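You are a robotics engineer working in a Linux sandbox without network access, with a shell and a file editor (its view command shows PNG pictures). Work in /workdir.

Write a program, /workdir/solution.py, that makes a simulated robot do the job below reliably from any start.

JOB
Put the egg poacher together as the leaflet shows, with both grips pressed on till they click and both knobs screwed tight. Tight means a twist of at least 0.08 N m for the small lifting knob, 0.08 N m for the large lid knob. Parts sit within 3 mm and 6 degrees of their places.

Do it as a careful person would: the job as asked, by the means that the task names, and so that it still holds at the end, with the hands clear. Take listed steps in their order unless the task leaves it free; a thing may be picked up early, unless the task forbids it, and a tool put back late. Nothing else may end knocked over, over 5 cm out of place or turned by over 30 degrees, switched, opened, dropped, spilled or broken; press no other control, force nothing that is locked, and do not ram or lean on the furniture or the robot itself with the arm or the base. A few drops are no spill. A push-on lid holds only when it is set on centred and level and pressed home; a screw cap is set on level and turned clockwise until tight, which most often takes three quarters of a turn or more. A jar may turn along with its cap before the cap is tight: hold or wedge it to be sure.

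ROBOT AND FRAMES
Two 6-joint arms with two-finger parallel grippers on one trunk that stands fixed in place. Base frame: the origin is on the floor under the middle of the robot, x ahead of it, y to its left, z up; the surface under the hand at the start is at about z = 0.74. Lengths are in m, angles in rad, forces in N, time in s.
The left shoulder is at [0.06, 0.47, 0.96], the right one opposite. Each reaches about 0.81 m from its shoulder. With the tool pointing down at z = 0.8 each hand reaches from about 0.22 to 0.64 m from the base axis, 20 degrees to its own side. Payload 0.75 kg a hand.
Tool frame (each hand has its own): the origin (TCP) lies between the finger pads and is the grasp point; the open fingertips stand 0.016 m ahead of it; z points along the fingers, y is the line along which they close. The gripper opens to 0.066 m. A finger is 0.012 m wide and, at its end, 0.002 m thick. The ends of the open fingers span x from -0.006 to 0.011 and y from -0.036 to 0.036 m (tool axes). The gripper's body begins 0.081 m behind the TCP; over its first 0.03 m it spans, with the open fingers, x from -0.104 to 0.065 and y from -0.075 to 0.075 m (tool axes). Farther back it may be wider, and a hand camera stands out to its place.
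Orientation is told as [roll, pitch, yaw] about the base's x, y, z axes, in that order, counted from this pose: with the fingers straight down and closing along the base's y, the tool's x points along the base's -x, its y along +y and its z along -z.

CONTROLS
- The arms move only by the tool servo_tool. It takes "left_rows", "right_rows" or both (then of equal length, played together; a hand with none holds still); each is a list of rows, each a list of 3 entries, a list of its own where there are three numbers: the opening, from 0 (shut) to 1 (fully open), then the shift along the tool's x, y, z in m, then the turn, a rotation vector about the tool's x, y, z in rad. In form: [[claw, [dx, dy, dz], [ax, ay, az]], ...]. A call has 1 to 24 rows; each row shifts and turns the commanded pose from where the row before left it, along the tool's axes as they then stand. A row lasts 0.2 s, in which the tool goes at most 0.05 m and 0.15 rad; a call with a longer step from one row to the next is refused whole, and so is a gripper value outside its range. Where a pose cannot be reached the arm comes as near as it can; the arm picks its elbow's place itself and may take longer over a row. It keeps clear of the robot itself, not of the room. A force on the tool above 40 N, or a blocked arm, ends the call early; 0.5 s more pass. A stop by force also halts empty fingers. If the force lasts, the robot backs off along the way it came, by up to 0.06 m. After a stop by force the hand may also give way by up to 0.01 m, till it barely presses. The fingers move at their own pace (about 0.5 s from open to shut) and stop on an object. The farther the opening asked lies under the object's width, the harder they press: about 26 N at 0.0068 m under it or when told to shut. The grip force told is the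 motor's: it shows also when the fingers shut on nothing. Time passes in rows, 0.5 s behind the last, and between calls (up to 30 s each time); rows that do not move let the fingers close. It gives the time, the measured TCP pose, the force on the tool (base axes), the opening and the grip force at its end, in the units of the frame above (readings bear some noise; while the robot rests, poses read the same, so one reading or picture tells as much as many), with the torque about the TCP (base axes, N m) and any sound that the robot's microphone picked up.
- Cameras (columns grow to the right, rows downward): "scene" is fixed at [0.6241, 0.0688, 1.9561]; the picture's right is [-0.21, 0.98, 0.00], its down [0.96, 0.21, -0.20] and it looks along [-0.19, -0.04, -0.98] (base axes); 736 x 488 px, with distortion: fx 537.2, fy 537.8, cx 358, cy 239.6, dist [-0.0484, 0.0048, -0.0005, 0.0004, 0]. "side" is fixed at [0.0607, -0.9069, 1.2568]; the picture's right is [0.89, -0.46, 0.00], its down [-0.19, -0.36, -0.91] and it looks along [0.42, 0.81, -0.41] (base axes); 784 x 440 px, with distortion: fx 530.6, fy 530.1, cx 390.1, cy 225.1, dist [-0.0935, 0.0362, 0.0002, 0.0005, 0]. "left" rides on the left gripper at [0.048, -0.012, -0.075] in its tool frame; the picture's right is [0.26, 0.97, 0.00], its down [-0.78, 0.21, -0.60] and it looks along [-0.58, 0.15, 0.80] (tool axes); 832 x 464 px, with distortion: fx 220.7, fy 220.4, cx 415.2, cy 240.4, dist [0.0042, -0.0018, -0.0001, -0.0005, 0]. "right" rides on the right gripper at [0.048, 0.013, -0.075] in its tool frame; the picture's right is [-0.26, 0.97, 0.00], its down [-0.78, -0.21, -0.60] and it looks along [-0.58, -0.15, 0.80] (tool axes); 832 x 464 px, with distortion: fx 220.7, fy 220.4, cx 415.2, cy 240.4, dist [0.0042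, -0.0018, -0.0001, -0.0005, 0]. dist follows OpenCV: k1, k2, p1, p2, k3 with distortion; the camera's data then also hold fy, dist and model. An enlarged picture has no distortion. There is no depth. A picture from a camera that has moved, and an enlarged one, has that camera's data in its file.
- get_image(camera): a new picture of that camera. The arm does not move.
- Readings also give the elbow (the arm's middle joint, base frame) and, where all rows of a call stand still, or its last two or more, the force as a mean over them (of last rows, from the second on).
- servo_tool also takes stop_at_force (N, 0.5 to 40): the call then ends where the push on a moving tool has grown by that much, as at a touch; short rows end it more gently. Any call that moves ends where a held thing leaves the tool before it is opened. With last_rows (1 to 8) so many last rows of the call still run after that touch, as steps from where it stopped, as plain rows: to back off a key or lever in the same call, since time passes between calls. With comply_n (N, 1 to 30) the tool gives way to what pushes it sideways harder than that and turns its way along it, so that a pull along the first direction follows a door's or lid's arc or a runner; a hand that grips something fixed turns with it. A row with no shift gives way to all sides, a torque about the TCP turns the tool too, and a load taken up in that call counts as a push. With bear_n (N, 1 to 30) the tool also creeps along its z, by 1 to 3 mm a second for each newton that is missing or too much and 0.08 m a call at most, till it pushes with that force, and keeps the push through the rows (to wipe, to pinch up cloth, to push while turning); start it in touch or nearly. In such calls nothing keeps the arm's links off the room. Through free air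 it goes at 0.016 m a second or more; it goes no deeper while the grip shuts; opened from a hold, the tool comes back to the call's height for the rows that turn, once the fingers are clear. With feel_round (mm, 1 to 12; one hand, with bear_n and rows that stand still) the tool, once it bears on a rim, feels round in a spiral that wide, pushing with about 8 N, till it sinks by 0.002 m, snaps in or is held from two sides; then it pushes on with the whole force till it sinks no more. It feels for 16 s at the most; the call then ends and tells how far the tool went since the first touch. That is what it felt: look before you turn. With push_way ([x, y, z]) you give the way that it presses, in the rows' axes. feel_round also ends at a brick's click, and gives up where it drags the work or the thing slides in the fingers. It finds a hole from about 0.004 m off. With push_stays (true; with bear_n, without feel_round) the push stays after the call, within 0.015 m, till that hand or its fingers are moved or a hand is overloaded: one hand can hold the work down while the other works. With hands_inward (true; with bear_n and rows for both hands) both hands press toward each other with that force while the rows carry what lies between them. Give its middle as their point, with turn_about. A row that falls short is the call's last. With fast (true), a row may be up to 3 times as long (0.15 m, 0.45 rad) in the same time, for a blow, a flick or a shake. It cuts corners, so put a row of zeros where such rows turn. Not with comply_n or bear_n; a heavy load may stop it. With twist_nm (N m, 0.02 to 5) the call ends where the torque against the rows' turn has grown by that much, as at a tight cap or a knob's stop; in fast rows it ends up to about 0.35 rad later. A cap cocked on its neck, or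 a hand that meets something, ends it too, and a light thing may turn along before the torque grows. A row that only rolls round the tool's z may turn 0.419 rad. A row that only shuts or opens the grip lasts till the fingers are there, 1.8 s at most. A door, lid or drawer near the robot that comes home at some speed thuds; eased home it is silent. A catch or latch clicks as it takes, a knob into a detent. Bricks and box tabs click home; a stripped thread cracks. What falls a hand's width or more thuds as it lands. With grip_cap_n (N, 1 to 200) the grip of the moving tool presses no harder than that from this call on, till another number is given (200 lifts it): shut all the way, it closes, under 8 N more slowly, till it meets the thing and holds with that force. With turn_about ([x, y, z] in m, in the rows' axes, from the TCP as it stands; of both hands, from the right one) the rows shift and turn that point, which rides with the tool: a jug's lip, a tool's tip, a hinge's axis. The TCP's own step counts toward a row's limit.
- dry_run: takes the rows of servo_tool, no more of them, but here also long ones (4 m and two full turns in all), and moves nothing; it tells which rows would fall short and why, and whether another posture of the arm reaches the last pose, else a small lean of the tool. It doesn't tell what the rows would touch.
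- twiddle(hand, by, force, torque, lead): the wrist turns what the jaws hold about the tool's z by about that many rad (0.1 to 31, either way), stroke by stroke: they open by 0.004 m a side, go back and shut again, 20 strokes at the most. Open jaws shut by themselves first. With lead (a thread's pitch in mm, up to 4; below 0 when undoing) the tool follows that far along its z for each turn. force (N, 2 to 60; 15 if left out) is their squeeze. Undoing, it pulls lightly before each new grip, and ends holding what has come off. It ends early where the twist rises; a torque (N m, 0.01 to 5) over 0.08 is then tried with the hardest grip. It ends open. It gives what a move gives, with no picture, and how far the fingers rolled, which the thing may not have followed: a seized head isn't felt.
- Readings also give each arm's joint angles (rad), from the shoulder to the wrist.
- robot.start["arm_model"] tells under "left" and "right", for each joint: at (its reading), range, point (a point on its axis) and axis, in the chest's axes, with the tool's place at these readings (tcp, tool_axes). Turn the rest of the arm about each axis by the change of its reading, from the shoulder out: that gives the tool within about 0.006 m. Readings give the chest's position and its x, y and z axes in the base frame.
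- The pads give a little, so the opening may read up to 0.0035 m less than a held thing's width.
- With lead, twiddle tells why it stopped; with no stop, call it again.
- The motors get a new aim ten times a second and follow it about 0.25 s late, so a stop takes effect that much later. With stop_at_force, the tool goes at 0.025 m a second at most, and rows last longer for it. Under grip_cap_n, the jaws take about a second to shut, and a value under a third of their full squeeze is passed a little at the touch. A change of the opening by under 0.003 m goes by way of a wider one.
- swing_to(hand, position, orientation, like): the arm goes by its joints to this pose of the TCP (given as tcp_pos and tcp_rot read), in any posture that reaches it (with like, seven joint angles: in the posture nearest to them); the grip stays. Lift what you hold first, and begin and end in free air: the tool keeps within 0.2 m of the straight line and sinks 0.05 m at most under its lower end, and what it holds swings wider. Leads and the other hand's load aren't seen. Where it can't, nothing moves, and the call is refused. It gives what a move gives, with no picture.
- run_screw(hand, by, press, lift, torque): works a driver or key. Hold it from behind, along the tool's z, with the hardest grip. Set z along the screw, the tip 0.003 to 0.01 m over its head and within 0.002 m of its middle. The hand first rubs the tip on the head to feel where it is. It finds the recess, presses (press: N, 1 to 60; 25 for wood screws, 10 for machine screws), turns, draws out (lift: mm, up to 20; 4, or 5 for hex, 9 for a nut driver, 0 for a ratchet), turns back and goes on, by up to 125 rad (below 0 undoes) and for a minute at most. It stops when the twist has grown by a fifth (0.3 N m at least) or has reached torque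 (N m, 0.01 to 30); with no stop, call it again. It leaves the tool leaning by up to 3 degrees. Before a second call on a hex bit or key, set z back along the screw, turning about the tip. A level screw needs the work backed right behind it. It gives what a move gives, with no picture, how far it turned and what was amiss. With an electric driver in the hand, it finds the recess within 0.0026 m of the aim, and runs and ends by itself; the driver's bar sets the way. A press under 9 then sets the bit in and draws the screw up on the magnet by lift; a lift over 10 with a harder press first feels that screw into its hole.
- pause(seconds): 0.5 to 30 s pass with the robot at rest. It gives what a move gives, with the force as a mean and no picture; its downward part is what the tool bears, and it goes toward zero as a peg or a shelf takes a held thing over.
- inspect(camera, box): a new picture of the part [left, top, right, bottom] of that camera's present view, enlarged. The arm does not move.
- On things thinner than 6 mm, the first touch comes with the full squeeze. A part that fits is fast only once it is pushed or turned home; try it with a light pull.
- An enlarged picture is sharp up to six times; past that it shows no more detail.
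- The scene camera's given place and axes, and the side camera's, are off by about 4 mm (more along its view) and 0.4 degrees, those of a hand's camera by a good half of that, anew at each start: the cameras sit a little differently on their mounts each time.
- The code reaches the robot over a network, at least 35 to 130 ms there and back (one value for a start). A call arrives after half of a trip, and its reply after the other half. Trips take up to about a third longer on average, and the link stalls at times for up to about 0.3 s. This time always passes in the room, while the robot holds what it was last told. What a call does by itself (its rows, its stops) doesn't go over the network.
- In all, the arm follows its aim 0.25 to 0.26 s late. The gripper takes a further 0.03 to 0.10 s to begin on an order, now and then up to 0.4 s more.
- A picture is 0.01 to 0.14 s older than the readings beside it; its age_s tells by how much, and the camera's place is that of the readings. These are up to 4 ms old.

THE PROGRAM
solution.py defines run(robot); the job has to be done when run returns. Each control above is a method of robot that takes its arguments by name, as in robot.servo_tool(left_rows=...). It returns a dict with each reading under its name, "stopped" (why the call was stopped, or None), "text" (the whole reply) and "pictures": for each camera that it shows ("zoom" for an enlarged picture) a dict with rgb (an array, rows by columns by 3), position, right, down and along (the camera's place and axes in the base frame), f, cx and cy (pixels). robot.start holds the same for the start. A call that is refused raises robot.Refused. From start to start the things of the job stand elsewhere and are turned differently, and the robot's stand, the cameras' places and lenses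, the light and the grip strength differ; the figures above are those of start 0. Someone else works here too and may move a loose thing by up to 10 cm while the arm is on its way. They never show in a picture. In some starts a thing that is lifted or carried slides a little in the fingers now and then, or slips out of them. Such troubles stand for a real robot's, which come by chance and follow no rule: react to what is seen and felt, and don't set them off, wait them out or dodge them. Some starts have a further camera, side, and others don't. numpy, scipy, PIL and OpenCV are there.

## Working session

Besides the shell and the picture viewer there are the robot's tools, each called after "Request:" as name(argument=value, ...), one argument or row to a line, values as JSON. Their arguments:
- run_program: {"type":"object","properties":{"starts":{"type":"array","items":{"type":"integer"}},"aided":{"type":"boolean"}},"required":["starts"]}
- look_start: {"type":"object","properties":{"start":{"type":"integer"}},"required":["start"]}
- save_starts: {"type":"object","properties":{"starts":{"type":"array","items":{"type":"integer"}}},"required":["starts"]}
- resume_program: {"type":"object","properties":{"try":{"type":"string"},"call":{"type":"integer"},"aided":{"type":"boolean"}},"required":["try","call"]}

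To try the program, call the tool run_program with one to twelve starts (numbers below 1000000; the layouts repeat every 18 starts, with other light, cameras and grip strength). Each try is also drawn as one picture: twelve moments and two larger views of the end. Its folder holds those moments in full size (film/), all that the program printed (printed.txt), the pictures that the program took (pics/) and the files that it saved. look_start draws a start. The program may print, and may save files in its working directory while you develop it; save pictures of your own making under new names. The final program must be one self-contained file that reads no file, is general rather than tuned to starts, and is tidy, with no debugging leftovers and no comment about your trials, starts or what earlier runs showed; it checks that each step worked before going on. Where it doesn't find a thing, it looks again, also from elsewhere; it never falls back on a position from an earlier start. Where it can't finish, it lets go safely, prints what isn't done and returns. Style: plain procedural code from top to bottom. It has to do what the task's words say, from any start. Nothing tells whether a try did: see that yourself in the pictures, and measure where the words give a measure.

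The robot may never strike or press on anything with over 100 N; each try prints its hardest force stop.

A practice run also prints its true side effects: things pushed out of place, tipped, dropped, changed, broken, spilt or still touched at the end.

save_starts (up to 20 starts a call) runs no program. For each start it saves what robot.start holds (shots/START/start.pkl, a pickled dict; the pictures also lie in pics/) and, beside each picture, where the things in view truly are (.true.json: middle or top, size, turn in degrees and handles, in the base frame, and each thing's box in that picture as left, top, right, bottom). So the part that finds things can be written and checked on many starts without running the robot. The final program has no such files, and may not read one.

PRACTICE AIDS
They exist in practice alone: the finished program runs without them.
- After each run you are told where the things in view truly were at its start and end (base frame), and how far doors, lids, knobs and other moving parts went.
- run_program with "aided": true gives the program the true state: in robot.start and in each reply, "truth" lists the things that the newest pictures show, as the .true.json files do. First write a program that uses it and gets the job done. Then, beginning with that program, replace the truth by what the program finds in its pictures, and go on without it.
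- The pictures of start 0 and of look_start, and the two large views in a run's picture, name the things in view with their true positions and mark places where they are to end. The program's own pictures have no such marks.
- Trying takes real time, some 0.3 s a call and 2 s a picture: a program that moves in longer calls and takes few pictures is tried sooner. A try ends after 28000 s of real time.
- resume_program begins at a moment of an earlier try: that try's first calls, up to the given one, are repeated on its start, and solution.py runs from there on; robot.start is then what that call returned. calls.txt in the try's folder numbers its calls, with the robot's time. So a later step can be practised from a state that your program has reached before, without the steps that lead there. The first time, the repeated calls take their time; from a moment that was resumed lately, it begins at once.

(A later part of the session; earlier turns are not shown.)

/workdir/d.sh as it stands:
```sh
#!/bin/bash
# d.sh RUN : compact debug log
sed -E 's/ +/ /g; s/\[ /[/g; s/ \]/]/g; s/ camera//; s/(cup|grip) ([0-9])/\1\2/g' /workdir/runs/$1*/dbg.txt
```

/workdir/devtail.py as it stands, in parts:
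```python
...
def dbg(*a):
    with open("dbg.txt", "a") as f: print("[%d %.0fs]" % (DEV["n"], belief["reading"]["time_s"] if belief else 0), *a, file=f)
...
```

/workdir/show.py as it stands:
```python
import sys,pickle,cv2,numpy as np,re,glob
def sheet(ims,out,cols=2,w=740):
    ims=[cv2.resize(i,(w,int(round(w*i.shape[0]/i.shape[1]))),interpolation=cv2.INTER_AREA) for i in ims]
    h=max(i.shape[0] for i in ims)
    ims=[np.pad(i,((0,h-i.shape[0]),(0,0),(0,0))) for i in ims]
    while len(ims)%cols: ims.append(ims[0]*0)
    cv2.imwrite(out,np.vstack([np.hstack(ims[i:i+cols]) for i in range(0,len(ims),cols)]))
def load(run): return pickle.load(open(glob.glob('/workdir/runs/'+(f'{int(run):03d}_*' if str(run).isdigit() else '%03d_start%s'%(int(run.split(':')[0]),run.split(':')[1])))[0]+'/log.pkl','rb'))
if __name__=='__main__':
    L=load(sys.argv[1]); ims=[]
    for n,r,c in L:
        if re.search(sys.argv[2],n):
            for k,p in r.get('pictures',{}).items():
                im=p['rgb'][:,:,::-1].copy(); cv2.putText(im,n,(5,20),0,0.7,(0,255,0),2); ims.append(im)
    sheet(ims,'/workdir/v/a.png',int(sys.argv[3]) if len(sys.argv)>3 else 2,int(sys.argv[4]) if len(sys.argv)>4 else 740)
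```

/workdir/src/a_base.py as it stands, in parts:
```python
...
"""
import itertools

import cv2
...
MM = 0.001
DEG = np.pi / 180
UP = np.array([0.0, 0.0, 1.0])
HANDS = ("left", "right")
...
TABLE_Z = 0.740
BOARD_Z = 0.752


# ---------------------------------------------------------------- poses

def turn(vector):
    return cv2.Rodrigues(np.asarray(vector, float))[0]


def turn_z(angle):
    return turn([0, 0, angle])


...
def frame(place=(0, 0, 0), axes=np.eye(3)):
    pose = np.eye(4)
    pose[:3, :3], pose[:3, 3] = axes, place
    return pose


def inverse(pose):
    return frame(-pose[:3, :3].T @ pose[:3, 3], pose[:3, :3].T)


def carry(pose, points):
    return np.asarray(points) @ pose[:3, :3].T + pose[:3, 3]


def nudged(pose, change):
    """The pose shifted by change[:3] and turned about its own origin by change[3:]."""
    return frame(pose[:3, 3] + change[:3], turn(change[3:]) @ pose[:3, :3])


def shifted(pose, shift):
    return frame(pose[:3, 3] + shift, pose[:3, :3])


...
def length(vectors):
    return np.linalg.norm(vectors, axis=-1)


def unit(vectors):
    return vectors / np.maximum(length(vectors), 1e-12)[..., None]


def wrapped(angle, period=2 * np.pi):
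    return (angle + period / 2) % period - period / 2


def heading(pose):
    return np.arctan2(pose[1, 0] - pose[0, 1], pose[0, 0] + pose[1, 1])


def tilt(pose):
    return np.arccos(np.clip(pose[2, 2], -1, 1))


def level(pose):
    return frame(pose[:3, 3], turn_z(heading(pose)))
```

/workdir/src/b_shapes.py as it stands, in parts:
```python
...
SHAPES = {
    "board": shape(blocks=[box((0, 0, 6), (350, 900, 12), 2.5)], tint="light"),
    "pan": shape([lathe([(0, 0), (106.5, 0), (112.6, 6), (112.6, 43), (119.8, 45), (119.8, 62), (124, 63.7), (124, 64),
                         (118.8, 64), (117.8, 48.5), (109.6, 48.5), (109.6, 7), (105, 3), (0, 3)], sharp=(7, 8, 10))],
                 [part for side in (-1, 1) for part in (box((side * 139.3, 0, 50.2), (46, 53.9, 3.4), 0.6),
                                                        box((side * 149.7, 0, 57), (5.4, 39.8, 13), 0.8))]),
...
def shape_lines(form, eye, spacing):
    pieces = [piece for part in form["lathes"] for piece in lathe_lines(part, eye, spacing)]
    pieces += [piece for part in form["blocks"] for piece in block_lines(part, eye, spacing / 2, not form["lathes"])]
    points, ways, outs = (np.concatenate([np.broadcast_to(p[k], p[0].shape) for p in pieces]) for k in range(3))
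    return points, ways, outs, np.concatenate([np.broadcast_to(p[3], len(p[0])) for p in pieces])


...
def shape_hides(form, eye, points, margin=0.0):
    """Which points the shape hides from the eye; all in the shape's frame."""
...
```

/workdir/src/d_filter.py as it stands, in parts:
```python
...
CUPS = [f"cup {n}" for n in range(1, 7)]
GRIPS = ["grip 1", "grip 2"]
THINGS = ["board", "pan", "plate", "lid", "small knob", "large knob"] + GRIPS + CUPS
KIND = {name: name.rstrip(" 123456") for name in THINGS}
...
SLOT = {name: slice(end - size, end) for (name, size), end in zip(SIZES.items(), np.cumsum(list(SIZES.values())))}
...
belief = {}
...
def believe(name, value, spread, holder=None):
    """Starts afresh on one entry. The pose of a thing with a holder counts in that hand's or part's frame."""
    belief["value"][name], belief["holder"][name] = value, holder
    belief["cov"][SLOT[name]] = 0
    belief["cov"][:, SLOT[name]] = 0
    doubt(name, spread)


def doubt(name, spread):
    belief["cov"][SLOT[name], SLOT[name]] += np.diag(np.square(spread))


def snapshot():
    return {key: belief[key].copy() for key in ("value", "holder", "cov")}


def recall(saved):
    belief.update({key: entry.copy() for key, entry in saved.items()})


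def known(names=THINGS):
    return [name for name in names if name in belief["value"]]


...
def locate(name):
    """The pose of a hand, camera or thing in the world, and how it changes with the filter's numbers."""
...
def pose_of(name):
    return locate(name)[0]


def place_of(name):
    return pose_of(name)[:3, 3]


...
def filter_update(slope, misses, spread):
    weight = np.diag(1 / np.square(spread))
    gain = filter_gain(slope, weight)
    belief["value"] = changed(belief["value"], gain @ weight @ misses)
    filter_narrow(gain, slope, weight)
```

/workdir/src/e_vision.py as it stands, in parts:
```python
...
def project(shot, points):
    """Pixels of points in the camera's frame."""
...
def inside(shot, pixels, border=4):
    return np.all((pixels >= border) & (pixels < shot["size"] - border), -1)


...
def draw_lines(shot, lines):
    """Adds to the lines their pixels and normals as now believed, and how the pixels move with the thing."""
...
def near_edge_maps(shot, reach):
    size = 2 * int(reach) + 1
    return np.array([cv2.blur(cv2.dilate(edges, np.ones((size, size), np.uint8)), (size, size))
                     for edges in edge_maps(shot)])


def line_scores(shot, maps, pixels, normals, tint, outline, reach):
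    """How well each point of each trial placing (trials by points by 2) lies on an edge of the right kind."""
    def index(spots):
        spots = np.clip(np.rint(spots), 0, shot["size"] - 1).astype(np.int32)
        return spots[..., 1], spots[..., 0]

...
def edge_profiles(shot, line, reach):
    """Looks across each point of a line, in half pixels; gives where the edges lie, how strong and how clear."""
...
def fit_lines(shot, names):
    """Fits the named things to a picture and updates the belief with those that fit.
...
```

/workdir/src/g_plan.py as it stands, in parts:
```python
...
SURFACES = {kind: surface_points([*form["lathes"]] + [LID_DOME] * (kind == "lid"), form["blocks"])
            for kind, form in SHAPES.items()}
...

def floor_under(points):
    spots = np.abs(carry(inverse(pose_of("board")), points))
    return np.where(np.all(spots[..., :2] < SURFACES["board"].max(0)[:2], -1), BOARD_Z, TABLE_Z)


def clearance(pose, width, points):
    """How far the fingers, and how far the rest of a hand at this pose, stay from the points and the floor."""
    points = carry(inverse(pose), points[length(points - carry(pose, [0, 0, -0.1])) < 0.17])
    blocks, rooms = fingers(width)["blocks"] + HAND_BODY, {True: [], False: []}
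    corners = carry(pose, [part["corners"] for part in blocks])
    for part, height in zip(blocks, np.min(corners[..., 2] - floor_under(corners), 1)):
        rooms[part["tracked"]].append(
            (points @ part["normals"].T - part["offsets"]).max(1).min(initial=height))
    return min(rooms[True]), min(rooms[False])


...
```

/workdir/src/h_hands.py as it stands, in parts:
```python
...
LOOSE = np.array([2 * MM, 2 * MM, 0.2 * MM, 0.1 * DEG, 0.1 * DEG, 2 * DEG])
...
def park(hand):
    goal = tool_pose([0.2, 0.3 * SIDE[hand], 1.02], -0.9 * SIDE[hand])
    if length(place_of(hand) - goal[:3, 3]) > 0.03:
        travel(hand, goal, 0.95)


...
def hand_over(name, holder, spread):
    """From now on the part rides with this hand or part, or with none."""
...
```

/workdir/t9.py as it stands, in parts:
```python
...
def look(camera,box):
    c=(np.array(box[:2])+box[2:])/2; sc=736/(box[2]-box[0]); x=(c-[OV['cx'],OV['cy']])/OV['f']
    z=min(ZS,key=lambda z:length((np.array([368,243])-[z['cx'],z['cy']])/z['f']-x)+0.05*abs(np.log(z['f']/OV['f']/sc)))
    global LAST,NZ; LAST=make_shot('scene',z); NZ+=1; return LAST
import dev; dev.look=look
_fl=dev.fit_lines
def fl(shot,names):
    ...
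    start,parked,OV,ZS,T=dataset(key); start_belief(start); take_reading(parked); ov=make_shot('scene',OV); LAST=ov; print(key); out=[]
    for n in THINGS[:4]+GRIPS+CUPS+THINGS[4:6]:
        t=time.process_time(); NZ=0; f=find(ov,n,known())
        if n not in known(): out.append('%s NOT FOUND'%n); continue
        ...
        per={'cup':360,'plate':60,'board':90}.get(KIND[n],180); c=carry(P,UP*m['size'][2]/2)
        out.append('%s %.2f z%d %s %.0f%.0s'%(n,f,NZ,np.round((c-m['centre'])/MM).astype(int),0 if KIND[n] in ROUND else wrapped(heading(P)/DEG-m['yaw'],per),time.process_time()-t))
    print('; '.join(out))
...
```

View /workdir/v/a.png

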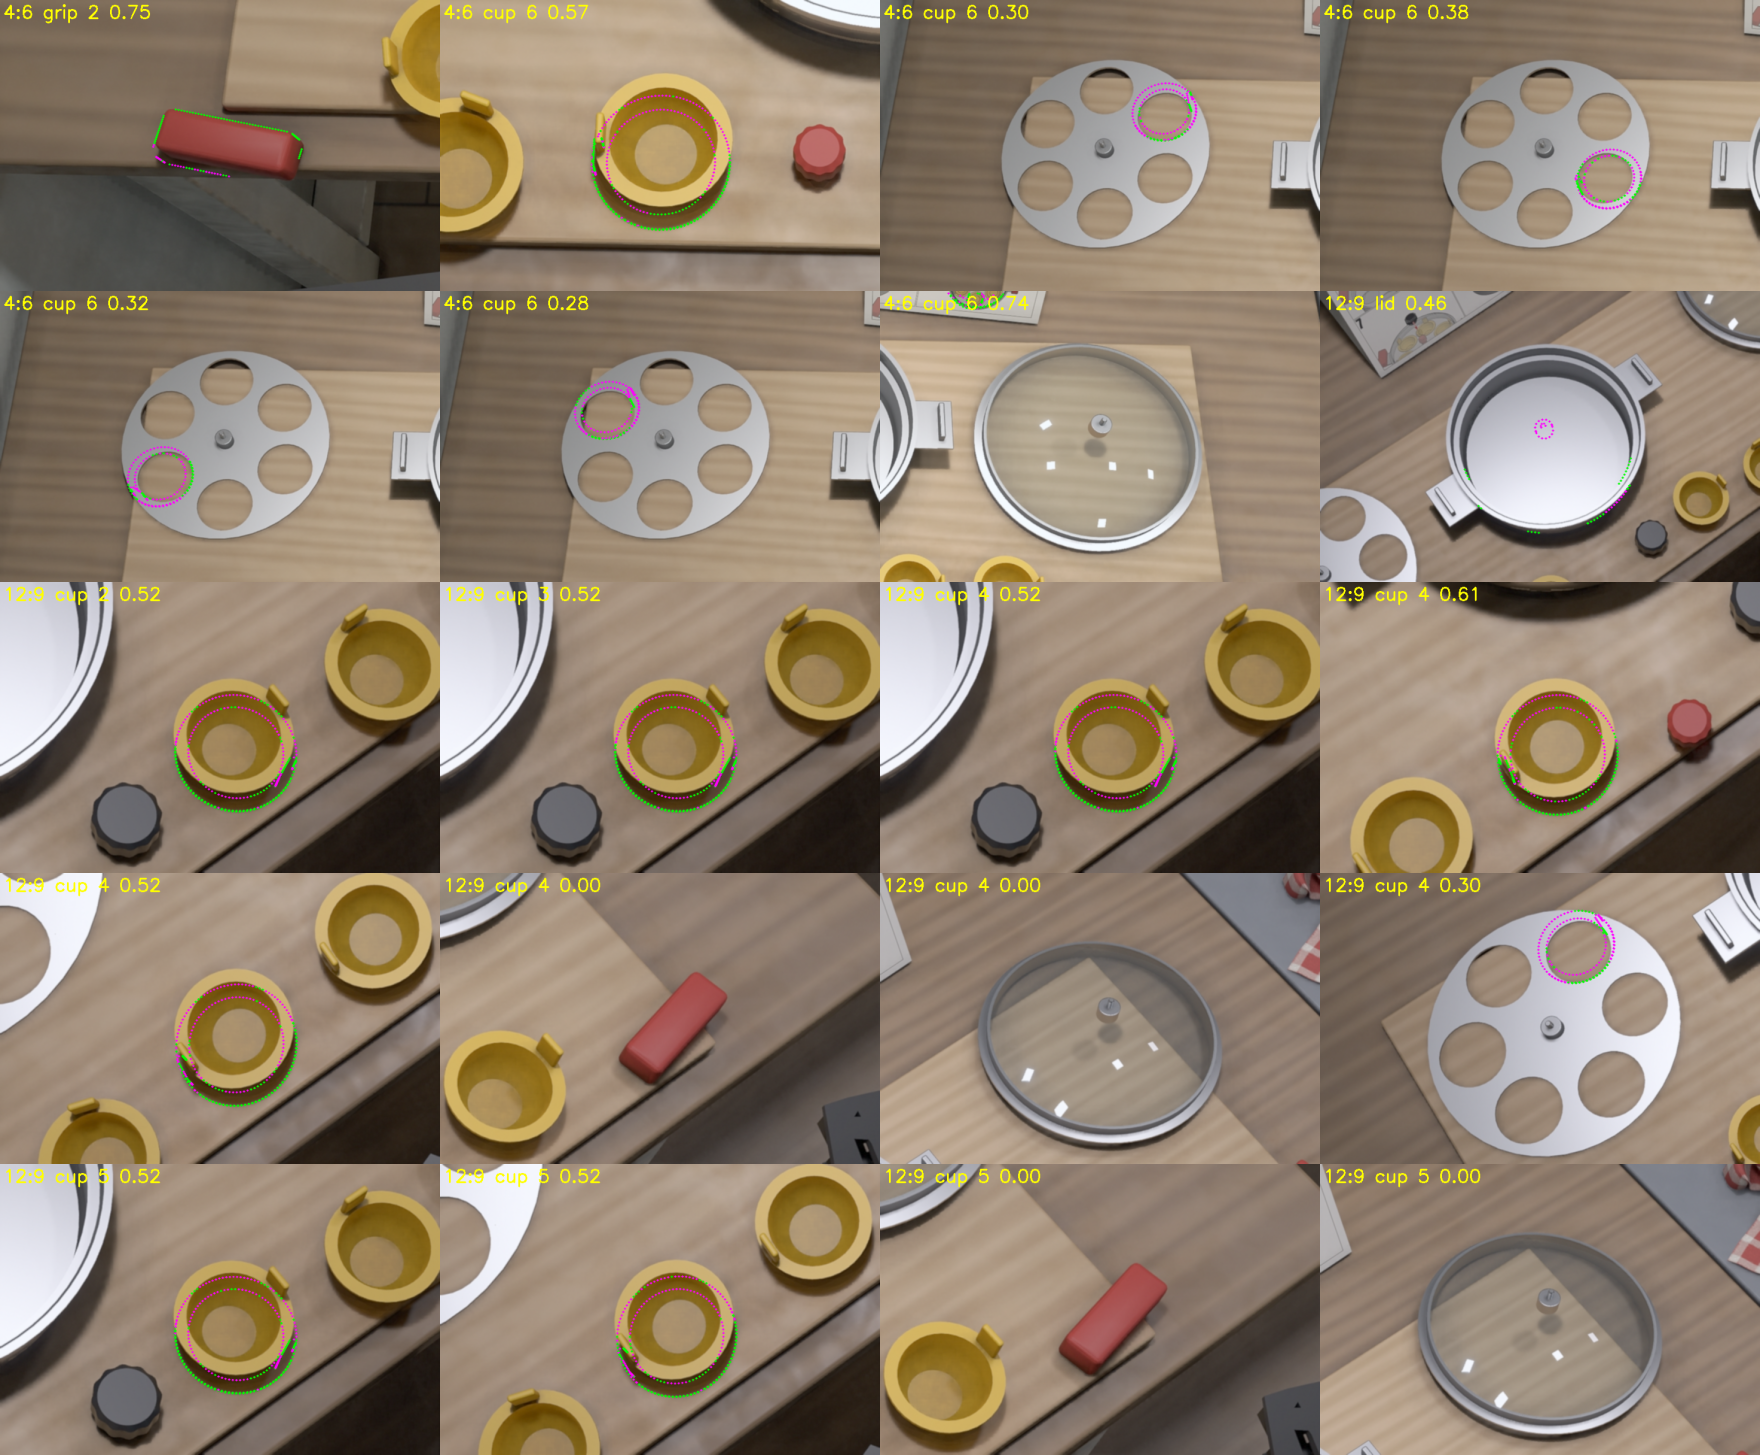

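```bash
cd /workdir && ./d.sh 011 | grep -E "PLAN|MISS|plate left|STROKES|push0|stroke " | cut -c1-130 | head -90; python3 - <<'E'
from dev import *
for ck in ('cup1','cup2','cup3','cup4','cup5','cup6','cups','lid','end'):
    st=pickle.load(open('runs/011_start0/ck_%s.pkl'%ck,'rb'))['belief']; v=st['value']
    print(ck,[ (n[-1],round(wrapped(heading(v[n])-np.arctan2(v[n][1,3],v[n][0,3]))/DEG,1), round(wrapped(heading(v[n])-30*DEG,60*DEG)/DEG,1)) for n in CUPS if st['holder'][n]=='plate'].__repr__().replace('np.float64',''),round(wrapped(heading(v['plate']),60*DEG)/DEG,1))
E
```

```text
[339 598s] STROKES left [40. 21.36 -108.64]
[345 610s] stroke 39 of 39 [3.9, -5.6, -2.5] [0.19, 0.0, 0.12] 0.0246
[346 610s] plate left 5.0 [-0.92 -1.3 -0.43 0.01 0.07 5.04]
[348 613s] stroke 4 of 5 [5.4, -8.1, -1.9] [-0.01, 0.13, 0.16] 0.0244
[349 613s] plate left 1.0 [-1.25 -0.93 -0.44 0. 0.1 1.01]
[351 617s] stroke 1 of 1 [5.2, -8.3, -1.4] [-0.03, -0.06, 0.18] 0.0241
[352 617s] plate left -0.3 [-0.62 -1.06 -0.43 -0.02 0.1 -0.33]
[354 621s] stroke -0 of 0 [6.2, -8.9, -3.5] [0.03, -0.11, -0.05] 0.024
[355 621s] plate left -0.2 [-1.19 -0.28 -0.43 -0.04 0.13 -0.25]
[357 623s] PLAN cup1 left cost 0.9 pitch 25
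[373 646s] push0 d [0.2 0.3 1.6 0.3 -0. -0.1] F [-0.1, 0.1, 0.8] [0.1, 0.06, -0.05] w 0.0029
[376 649s] MISS cup1 [-0.3 -0. 0.36 -0.11 0.27 -0.63]
[376 649s] PLAN cup4 right cost 2.0 pitch 20
[396 677s] push0 d [-1. -0.8 0.5 0.2 0.4 0.] F [-5.8, -4.6, 1.0] [0.06, -0.08, 0.04] w 0.0031
[399 680s] MISS cup4 [-1.01 -0.4 0.29 0.16 0.17 -0.01]
[399 680s] STROKES left [40. 21.18 -108.82]
[406 705s] stroke 26 of 27 [3.2, -5.0, -1.0] [0.08, 0.03, 0.22] 0.0242
[407 705s] plate left 4.3 [-1.65 0.25 -0.41 -0.06 0.04 -26.16]
[409 709s] stroke 3 of 4 [5.1, -8.2, -1.3] [0.12, -0.03, 0.2] 0.0243
[410 709s] plate left 0.9 [-1.16 -0.87 -0.47 -0.05 0.01 -29.53]
[412 712s] stroke 1 of 1 [5.4, -8.6, -1.5] [0.26, 0.0, 0.19] 0.0246
[413 712s] plate left 0.1 [-1.05 -0.93 -0.47 0.02 0.06 29.67]
[415 716s] stroke -0 of 0 [2.3, -4.6, -2.5] [0.0, 0.07, 0.05] 0.0239
[416 716s] plate left 0.5 [-0.89 -0.35 -0.45 -0.04 0.1 -29.9]
[418 718s] PLAN cup3 left cost 1.0 pitch 5
[437 741s] push0 d [-1.2 0.4 0.5 -0. 0.4 -0.2] F [-2.0, 1.0, 0.9] [0.05, 0.07, 0.04] w 0.0028
[440 744s] MISS cup3 [-0.56 0.09 0.22 0.37 0.16 -1.01]
[440 744s] STROKES left [40. 21.22 -108.78]
[446 762s] stroke 12 of 12 [4.5, -6.8, -1.0] [0.08, 0.15, 0.22] 0.0243
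[447 762s] plate left 3.4 [-1.56 0.5 -0.35 0.07 0.05 18.32]
[450 766s] stroke 3 of 3 [6.8, -9.8, -3.1] [-0.02, -0.05, 0.17] 0.0242
[451 766s] plate left 0.4 [-1.62 -0.1 -0.38 0.04 0.16 15.31]
[453 770s] stroke -0 of 0 [-2.7, 0.5, 4.4] [0.35, 0.16, 0.17] 0.0246
[454 770s] plate left 0.9 [-0.22 -0.79 -0.42 -0.03 0.19 15.84]
[456 772s] PLAN cup5 right cost 2.4 pitch 35
[473 801s] push0 d [-0.5 -2.1 -0.4 -0.1 0.5 -0.2] F [-4.1, -7.5, 2.1] [0.07, -0.04, 0.04] w 0.0031
[476 804s] MISS cup5 [0.51 -1. 0.14 -0.18 -0.1 -3.]
[476 804s] STROKES left [40. 21.18 -108.82]
[483 826s] stroke 41 of 42 [3.9, -4.6, -3.0] [0.03, 0.01, 0.17] 0.0242
[484 826s] plate left 10.1 [-0.92 0.64 -0.32 0.12 0.01 -18.79]
[486 830s] stroke 10 of 10 [4.3, -7.1, -1.5] [0.09, 0.11, 0.23] 0.0246
[487 830s] plate left 1.7 [-1.12 -0.66 -0.27 0.12 -0.02 -27.2]
[489 834s] stroke 1 of 2 [6.2, -8.8, -1.9] [0.03, 0.09, 0.21] 0.0241
[490 834s] plate left 0.1 [-1.21 -0.27 -0.34 0.09 -0.03 -28.86]
[492 838s] stroke -0 of 0 [-4.3, 7.0, -2.6] [0.01, 0.05, 0.03] 0.0243
[493 838s] plate left 0.4 [-0.9 0.08 -0.35 0.03 -0.05 -28.51]
[495 840s] PLAN cup6 right cost 1.6 pitch -15
[521 876s] push0 d [-1.5 -1.4 0.1 -0.3 0.4 -0.1] F [-5.4, -5.0, 0.9] [0.11, -0.08, -0.04] w 0.0031
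[524 879s] MISS cup6 [-0.58 -0.45 -0.03 0.3 -0.41 0.44]
[524 879s] STROKES left [40. 21.08 -108.92]
[532 901s] stroke 42 of 42 [3.3, -4.8, 0.4] [0.16, 0.08, 0.18] 0.0241
[533 901s] plate left 3.7 [-0.92 -1.38 -0.37 -0.01 -0.06 -9.97]
[536 906s] stroke 4 of 4 [6.1, -9.8, -1.9] [0.11, 0.11, 0.3] 0.0242
[537 906s] plate left 0.3 [-1.48 -0.01 -0.4 -0.03 0.01 -13.43]
[539 910s] stroke -0 of 0 [-5.9, 6.7, 2.9] [0.12, 0.06, 0.07] 0.0242
[540 910s] plate left 0.8 [-0.36 -0.08 -0.5 -0.06 0.06 -12.92]
[542 913s] PLAN cup2 left cost 1.0 pitch 5
[557 934s] push0 d [0.6 -0.3 1.1 0.1 -0.2 -0.1] F [1.0, -0.6, 0.3] [0.03, 0.07, -0.06] w 0.0028
[560 936s] MISS cup2 [0.39 -0.05 0.22 0.32 0.25 -0.5]
[560 936s] STROKES left [40. 21.14 -108.86]
[566 950s] stroke 44 of 44 [3.8, -5.0, -2.1] [0.08, 0.17, 0.17] 0.0242
[567 950s] plate left 8.6 [-0.95 0.85 -0.37 0. -0.03 8.63]
[570 956s] stroke 8 of 9 [6.3, -8.8, -2.5] [-0.1, 0.07, 0.23] 0.0246
[571 956s] plate left 0.8 [-1.25 0.47 -0.41 -0. -0.04 0.78]
[573 959s] stroke 0 of 1 [5.3, -10.2, -1.4] [0.34, 0.19, 0.14] 0.0245
[574 959s] plate left 7.1 [0.37 -0.88 -0.43 -0.03 -0.07 7.12]
[576 963s] stroke 6 of 7 [4.5, -7.8, -1.4] [0.08, 0.18, 0.25] 0.0242
[577 963s] plate left 1.0 [-0.77 -0.81 -0.51 -0.03 -0.03 0.97]
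[581 966s] PLAN lid right cost 0.7 pitch 40
[602 998s] MISS lid [-0.23 0.19 0.77 -0.18 0.07 0.]
[603 998s] PLAN large knob left cost 0.4 pitch 30
[624 1030s] MISS large knob [-0.39 0.62 3.56 0.46 0.59 0.]
[624 1030s] STROKES left [45. 20.99 -109.01]
[630 1048s] stroke 130 of 130 [-6.3, 3.2, 3.4] [-0.22, -0.16, 0.01] 0.0385
[633 1058s] stroke 130 of 130 [-6.8, 2.5, 1.6] [-0.31, -0.41, 0.11] 0.0382
[636 1069s] stroke 130 of 130 [-5.8, 3.8, 2.8] [-0.35, -0.4, 0.08] 0.0376
[639 1079s] stroke 130 of 130 [-5.4, 3.3, 2.8] [-0.26, -0.43, 0.07] 0.038
[642 1090s] stroke 130 of 130 [-6.4, 3.2, 1.4] [-0.18, -0.33, 0.13] 0.0383
[645 1100s] stroke 130 of 130 [-5.5, 2.9, 2.5] [-0.16, -0.36, 0.12] 0.0376
[648 1110s] stroke 130 of 130 [-7.3, 3.1, 2.4] [-0.23, -0.37, 0.1] 0.038
[652 1122s] stroke 131 of 130 [-6.4, 4.3, 1.8] [-0.27, -0.41, 0.13] 0.038
[655 1129s] stroke 57 of 130 [-0.4, 1.4, -2.0] [-0.18, -0.04, -0.18] 0.0377
[658 1133s] stroke 3 of 130 [-3.2, 5.8, -1.5] [-0.04, 0.09, -0.07] 0.0377
cup1 [('1', (-0.8), (-0.6))] -0.3
cup2 [('1', (-0.8), (0.2)), ('2', (-0.2), (-0.5)), ('3', (-0.6), (-0.4)), ('4', (3.6), (4.1)), ('5', (-3.4), (-4.0)), ('6', (-0.0), (0.5))] -12.9
cup3 [('1', (-0.1), (-0.1)), ('3', (-1.4), (-1.0)), ('4', (1.0), (0.9))] 30.0
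cup4 [('1', (-0.1), (-0.2)), ('4', (0.8), (-0.0))] -0.4
cup5 [('1', (0.1), (0.2)), ('3', (-1.6), (-1.3)), ('4', (0.9), (0.9)), ('5', (-3.3), (-3.0))] 16.1
cup6 [('1', (-1.0), (0.1)), ('3', (-0.6), (-0.5)), ('4', (0.7), (0.8)), ('5', (-2.2), (-2.7)), ('6', (0.9), (0.4))] -28.7
cups [('1', (-0.8), (0.2)), ('2', (0.5), (-0.2)), ('3', (3.0), (4.0)), ('4', (4.4), (4.8)), ('5', (-5.4), (-4.6)), ('6', (0.3), (0.3))] 1.0
lid [('1', (-0.8), (0.2)), ('2', (-0.3), (-0.5)), ('3', (2.9), (3.8)), ('4', (4.6), (5.0)), ('5', (-5.4), (-4.7)), ('6', (0.3), (0.3))] 1.0
end [('1', (-0.9), (0.2)), ('2', (0.4), (0.3)), ('3', (2.8), (3.8)), ('4', (5.0), (5.4)), ('5', (-5.4), (-4.7)), ('6', (0.2), (0.3))] 0.7
```

```bash
cd /workdir && cp -r src src_v1 && cat > src/i_find.py <<'E'
# ---------------------------------------------------------------- finding the parts

GOOD_FIT = 0.88
YAWS = {"board": np.arange(-6, 6.1, 0.5), "pan": range(-90, 90, 2), "plate": range(-30, 30, 2), "lid": range(1),
        "grip": range(0, 180, 5), "cup": range(0, 360, 5), "small knob": range(1), "large knob": range(1)}

# How each kind of part may lie when it has fallen over: its spin about its own axis and its tilt (degrees).
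FALLEN = {"grip": [(0, 90)]}


def placings(shot, kind, poses, span, step, taken=()):
    """Slides a part's outline over the picture around each pose; returns where each fits best, the best first."""
    form, camera, found = SHAPES[kind], pose_of(shot["camera"]), []
    shifts = grid(*2 * [np.arange(-span, span + step / 2, step)])
    reach = max(0.6 * step * shot["focal"][0] / length(poses[0][:3, 3] - camera[:3, 3]), 1)
    maps = near_edge_maps(shot, reach)
    for pose in poses:
        view = inverse(camera) @ pose
        eye, middle = inverse(view)[:3, 3], carry(view, form["middle"])
        lines = shape_lines(form, eye, min(form["radius"] / 7, 0.017))
        shown = ~shape_hides(form, eye, lines[0] + 0.4 * MM * lines[2])
        points, ways, outs, outline = (part[shown] for part in lines)
        pixels, along, out = (project(shot, carry(view, points + MM * way)) for way in (0, ways, outs))
        normals = unit((along - pixels)[:, ::-1] * [1, -1])
        normals *= np.sign(np.sum(normals * (out - pixels), 1))[:, None]
        moves = project(shot, middle + shifts @ camera[:3, :3]) - project(shot, middle)
        scores = np.sum(line_scores(shot, maps, pixels + moves[:, None], normals, form["tint"], outline, reach) - 0.2, 1)
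        for place in taken:
            scores[length((pose[:3, 3] + shifts - place)[:, :2]) < 0.7 * form["radius"]] = 0
        found.append((scores.max(), shifted(pose, shifts[scores.argmax()])))
    return [pose for _, pose in sorted(found, key=lambda pair: -pair[0])]


def spun(kind, pose, skip):
    """The pose turned about the part's middle in all ways that make it look different."""
    middle = frame(SHAPES[kind]["middle"])
    axis, yaws = (pose[:3, 2], YAWS[kind]) if tilt(pose) < TIPPED else (UP, range(0, 360, 5))
    return [nudged(pose @ middle, np.r_[0, 0, 0, yaw * DEG * axis]) @ inverse(middle) for yaw in yaws[::skip]]


def candidates(overview, kind, taken):
    """Poses where a part may be, the likeliest first."""
    size, found = SHAPES[kind]["radius"], []
    tiles = grid(np.arange(0.27, 0.75, 0.12), np.arange(-0.6, 0.61, 0.12), TABLE_Z if kind == "board" else BOARD_Z)
    poses = [pose for tile in tiles if abs(tile[1]) < 0.66 - size
             for pose in spun(kind, frame(tile), {"board": 1, "pan": 45, "plate": 8, "grip": 4}.get(kind, 99))]
    for pose in placings(overview, kind, poses, 0.06, 5 * MM, taken):
        if len(found) < 5 and all(length(pose[:3, 3] - other[:3, 3]) > 0.03 for other in found):
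            found.append(pose)
    return found


def close_up(overview, kind, pose):
    """An enlarged picture of a part, from the camera that took the overview."""
    middle = carry(inverse(pose_of(overview["camera"])) @ pose, SHAPES[kind]["middle"])
    height = (2 * SHAPES[kind]["radius"] + 0.03) * overview["focal"][1] / middle[2]
    size = np.clip(height / overview["size"][1], 1 / 6, 1) * overview["size"]
    corner = np.clip(project(overview, middle) - size / 2, 0, overview["size"] - size)
    return look(overview["camera"].split()[0], np.r_[corner, corner + size]) if kind != "board" else overview


def footing(name, pose):
    """How far a part has to sink to rest on what is under it, how uneven that is, and how far that may tilt it."""
    points = carry(pose, SURFACES[KIND[name]])
    foot = points[points[:, 2] < points[:, 2].min() + 5 * MM + 0.2 * SHAPES[KIND[name]]["radius"]]
    floors = [TABLE_Z] if name == "board" else floor_under(foot + 3 * MM * unit(foot - foot.mean(0)), name)
    step = min(np.ptp(floors), 0.02)
    return foot[:, 2].min() - np.median(floors), step, 0.6 * step / SHAPES[KIND[name]]["radius"]


def believe_seen(camera, name, pose, lean, depth):
    """Believes in a part where a camera shows it, but for its lean and its distance from that camera."""
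    seen, slack = inverse(pose_of(camera)) @ pose, max(1.5 * MM, SHAPES[KIND[name]]["radius"] / 100)
    believe(name, seen, np.zeros(6), camera)
    belief["cov"][SLOT[name], SLOT[name]][:3, :3] += np.outer(*2 * [depth * unit(seen[:3, 3])])
    hand_over(name, None, [slack, slack, slack, lean, lean, 3 * DEG])


def match(shot, name, guess):
    """Tries the ways in which a part may lie near the guess; returns the best fit and its pose."""
    kind, before, best = KIND[name], snapshot(), (0, guess)
    middle = SHAPES[kind]["middle"]
    for spin, tip in [(0, 0)] + FALLEN.get(kind, []):
        axes = turn_z(heading(guess)) @ turn([0, -tip * DEG, 0]) @ turn_z(spin * DEG)
        pose = frame(carry(guess, middle) - axes @ middle, axes)
        for skip, span, step in ((3, 15 * MM, 2.5 * MM), (1, 1.2 * MM, 0.6 * MM)):
            pose = placings(shot, kind, spun(kind, pose, skip), span, step)[0]
            believe_seen(shot["camera"], name, pose, footing(name, pose)[2] + DEG, 0.012)
            fit, pose = fit_lines(shot, [name]).get(name, 0), pose_of(name)
            recall(before)
        if fit > best[0] and shot["lines"][name]["share"] > 0.2:
            best = fit, pose
        if fit > GOOD_FIT + 0.1 * (kind == "grip"):
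            break
    return best


def find(overview, name, others):
    """Looks closely at the likely places of a part, and keeps the one that fits best. Returns whether one fits."""
    kind, size, best, found = KIND[name], SHAPES[KIND[name]]["radius"], 0.6, None
    taken = [place_of(other) for other in others if 0.7 < SHAPES[KIND[other]]["radius"] / size < 1.45]
    for guess in candidates(overview, kind, taken):
        fit, pose = match(close_up(overview, kind, guess), name, guess)
        if fit > best and all(length((pose[:3, 3] - place)[:2]) > 0.02 for place in taken):
            best, found = fit, pose
        if best > 0.78:
            break
    if found is not None:
        sink, step, lean = footing(name, found)
        believe_seen("scene", name, found, lean / 2 + DEG, 0.1)
        slope = locate(name)[1]
        filter_update(slope[2:3], np.array([-sink]), [MM + step / 2])
        if step == 0 and tilt(found) < 4 * DEG:
            floor = found[2, 3] - footing(name, level(found))[0]
            filter_update(slope[2:5], np.r_[floor - place_of(name)[2], np.cross(found[:3, 2], UP)[:2]],
                          [0.3 * MM, 0.1 * DEG, 0.1 * DEG])
    dbg("find", name, "%.2f" % best, None if found is None else (np.round(place_of(name) / MM), round(heading(found) / DEG), round(tilt(found) / DEG)))
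    return found is not None


def still_there(overview, name):
    before = snapshot()
    fit = fit_lines(close_up(overview, KIND[name], pose_of(name)), [name]).get(name, 0)
    recall(before)
    return fit > 0.72


def survey():
    """Finds, with the arms out of the way, all loose parts that are not where they were last seen."""
    missing = [name for name in THINGS if not belief["holder"].get(name) and name not in known(["board"])]
    for place in LOOKOUTS:
        for hand in HANDS:
            park(hand, place)
        overview = look("scene")
        for name in known(missing):
            doubt(name, LOOSE)
        missing = [name for name in missing if name not in known() or not still_there(overview, name)]
        for name in list(missing):
            if find(overview, name, [other for other in known() if other not in missing]):
                missing.remove(name)
            elif name == "board":
                break
        if not missing:
            return
    raise Mishap("cannot see the " + ", ".join(missing))


def slot_faces(shot, name):
    """For each long face of a grip that a picture shows well: its outward normal, and how clearly a slot is in it."""
    pose, middle, faces = pose_of(name), SHAPES["grip"]["middle"], []
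    eye = carry(inverse(pose), place_of(shot["camera"]))
    for out in np.array([(13, 0, 0), (-13, 0, 0), (0, 0, 11), (0, 0, -11)]) * MM:
        facing = unit(out) @ unit((eye - middle - out) * [1, 0, 1])
        if facing > 0.3:
            line = {"points": middle + out + grid([0], np.linspace(-0.016, 0.016, 17)),
                    "ways": np.tile([0, 1, 0], (17, 1)), "outs": np.tile(unit(out), (17, 1))}
            draw_lines(shot, {name: line})
            across = np.abs(line["across"][:, :3] @ pose[:3, :3] @ np.cross(unit(out), [0, 1, 0])).mean()
            clear = edge_profiles(shot, line, max(3.5 * MM * across, 1))[2].max(1)
            faces.append((pose[:3, :3] @ unit(out), np.median(clear * inside(shot, line["pixels"]))))
    return faces


E
python3 - <<'E'
s=open('src/a_base.py').read()
s=s.replace('''import itertools
''','''import functools
import itertools
''').replace('''BOARD_Z = 0.752

''','''BOARD_Z = 0.752
TIPPED = 28 * DEG


class Mishap(Exception):
    """Something is not as the step expects it."""

''')
s=s.rstrip('\n')+'''


def grid(xs, ys, z=0.0):
    return np.array([(x, y, z) for x in xs for y in ys])


'''
open('src/a_base.py','w').write(s)
s=open('src/d_filter.py').read()
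s=s.replace('["board", "pan", "plate", "lid", "small knob", "large knob"] + GRIPS + CUPS','["board", "pan", "plate", "lid"] + GRIPS + CUPS + ["small knob", "large knob"]')
open('src/d_filter.py','w').write(s)
s=open('src/g_plan.py').read()
a=s.index("def floor_under"); b=s.index("def clearance")
s=s[:a]+'''def floor_under(points, skipped=None):
    """The height of the table or board under each point, or of the pan's floor, the plate or the lid."""
    spots = np.abs(carry(inverse(pose_of("board")), points))
    floor = np.where(np.all(spots[..., :2] < SURFACES["board"].max(0)[:2], -1), BOARD_Z, TABLE_Z)
    for name, rim, middle in (("pan", 3 * MM, 3 * MM), ("plate", 3 * MM, 3 * MM), ("lid", 0.023, 0.048)):
        if name == skipped:
            break
        if name in known() and belief["holder"][name] not in HANDS:
            out = length((points - place_of(name))[..., :2]) / 0.113
            floor = np.maximum(floor, (out < 1) * (place_of(name)[2] + middle + (rim - middle) * out ** 2))
    return floor


'''+s[b:]
open('src/g_plan.py','w').write(s)
s=open('dev.py').read()
s+="\ndef dbg(*a): pass\n"
open('dev.py','w').write(s)
s=open('t9.py').read()
s=s.replace("THINGS[:4]+GRIPS+CUPS+THINGS[4:6]","THINGS").replace("f=find(ov,n,known())","find(ov,n,known()); f=float(DB[2])").replace("_fl=dev.fit_lines","def db(*a):\n    global DB; DB=a\ndev.dbg=db\n_fl=dev.fit_lines").replace("%.0f%.0s'","%.0f t%.0f'").replace(",time.process_time()-t))",",tilt(P)/DEG-m['tilt']))")
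open('t9.py','w').write(s)
E
python3 t9.py 4:0 4:5 4:6 12:9 12:15 12:4 | sed -E 's/ +/ /g; s/ z1//g; s/ t-?0//g'
```

```text
4:0Traceback (most recent call last):
  File "/workdir/t9.py", line 34, in <module>
    out.append('%s %.2f z%d %s %.0f t%.0f'%(n,f,NZ,np.round((c-m['centre'])/MM).astype(int),0 if KIND[n] in ROUND else wrapped(heading(P)/DEG-m['yaw'],per),tilt(P)/DEG-m['tilt']))
                                                                                                            ^^^^^
NameError: name 'ROUND' is not defined. Did you mean: 'COUNT'?
```

```bash
cd /workdir && sed -i "s/KIND\[n\] in ROUND/len(YAWS[KIND[n]])==1/" t9.py && time python3 t9.py 4:0 4:5 4:6 12:9 12:15 12:4 | sed -E 's/ +/ /g; s/ z1//g; s/ t-?0//g'
```

```text
4:0
board 0.79 z0 [-10 8 0] 0; pan 0.97 [-8 7 0] 0; plate 1.00 [-9 9 1] 0; lid 0.94 [-8 7 1] 0; grip 1 0.99 [-9 6 -1] 0; grip 2 0.95 [-12 13 -12] 0 t2; cup 1 0.97 [-7 8 0] -0; cup 2 0.99 [-7 6 0] 0; cup 3 1.00 [-6 7 0] 0; cup 4 1.00 [-5 7 0] 1; cup 5 0.98 [-6 7 0] 0; cup 6 0.98 [-5 5 0] 0; small knob 0.83 [-5 5 0] 0; large knob 0.89 [-7 4 0] 0
4:5
board 0.80 z0 [ 9 -7 0] 0; pan 0.89 [ 8 -5 0] -0; plate 0.91 [ 8 -4 1] -0; lid 0.92 [ 10 -5 -11] 0; grip 1 1.00 [ 6 -4 -1] 0; grip 2 0.94 [ 7 -5 2] -1 t5; cup 1 0.91 [ 6 -4 0] 0; cup 2 0.97 [ 5 -3 0] -0; cup 3 0.85 [ 5 -3 0] -79; cup 4 0.95 [ 5 -5 0] -1; cup 5 0.98 [ 6 -4 0] -0; cup 6 0.99 [ 5 -4 0] -0; small knob 0.95 [ 5 -3 0] 0; large knob 0.86 [ 4 -2 0] 0
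4:6
board 0.79 z0 [0 2 0] 0; pan 0.91 [0 2 0] 0; plate 0.87 [-2 0 1] 1; lid 0.97 [2 5 0] 0; grip 1 0.98 [ 5 4 -1] 1; grip 2 0.96 [-1 -2 -1] 59 t1; cup 1 0.99 [-1 -1 0] 0; cup 2 0.98 [3 3 0] 0; cup 3 0.98 [0 0 0] 1; cup 4 0.91 [4 4 0] -0; cup 5 0.99 [2 3 0] 0; cup 6 0.98 [0 1 0] 1; small knob 0.99 [1 2 0] 0; large knob 0.93 [1 2 0] 0
12:9
board 0.88 z0 [-2 0 0] -0; pan 0.89 [-4 0 0] -0; plate 0.90 [-5 -1 1] 0; lid 0.93 [-4 1 0] 0; grip 1 0.99 [-5 -2 -1] -0; grip 2 0.85 [-3 -2 0] -0 t1; cup 1 0.98 [-3 0 0] 0; cup 2 0.93 [-3 1 0] -0; cup 3 0.98 [-4 1 0] -0; cup 4 0.97 [-4 0 0] 0; cup 5 0.98 [-3 0 0] -0; cup 6 0.98 [-4 -1 0] -1; small knob 0.92 [-4 -2 0] 0 t1; large knob 0.94 [-2 -1 0] 0
12:15
board 0.81 z0 [ 6 -1 0] 0; pan 0.95 [8 0 0] 0; plate 0.89 [7 2 1] -0; lid 0.95 [ 7 -4 -11] 0; grip 1 0.96 [ 6 2 -1] -23; grip 2 0.99 [ 8 -3 -1] -1; cup 1 0.96 [7 0 0] -0; cup 2 0.98 [ 8 -2 0] 0; cup 3 0.99 [ 8 -2 0] 0; cup 4 1.00 [ 8 -1 0] 0; cup 5 0.95 [8 0 0] 0; cup 6 0.82 [ 8 -1 0] 130; small knob 0.92 [9 0 0] 0; large knob 0.88 [ 9 -1 0] 0
12:4
board 0.89 z0 [ 0 -4 0] -0; pan 0.96 [ 2 -3 0] -0; plate 0.95 [ 5 -3 1] -0; lid 0.97 [-1 -2 1] 0; grip 1 0.99 [ 6 -2 0] -0 t1; grip 2 0.99 [-2 0 -2] 0 t-1; cup 1 1.00 [ 6 -4 0] -1; cup 2 0.98 [ 5 -5 0] -1; cup 3 0.99 [ 2 -3 0] -0; cup 4 0.99 [ 1 -2 0] -0; cup 5 0.99 [ 4 -4 0] -1; cup 6 1.00 [ 3 -3 0] -0; small knob 1.00 [ 1 -3 0] 0; large knob 0.92 [ 2 -2 0] 0
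real	0m51.141s
user	0m50.661s
sys	0m0.452s
```

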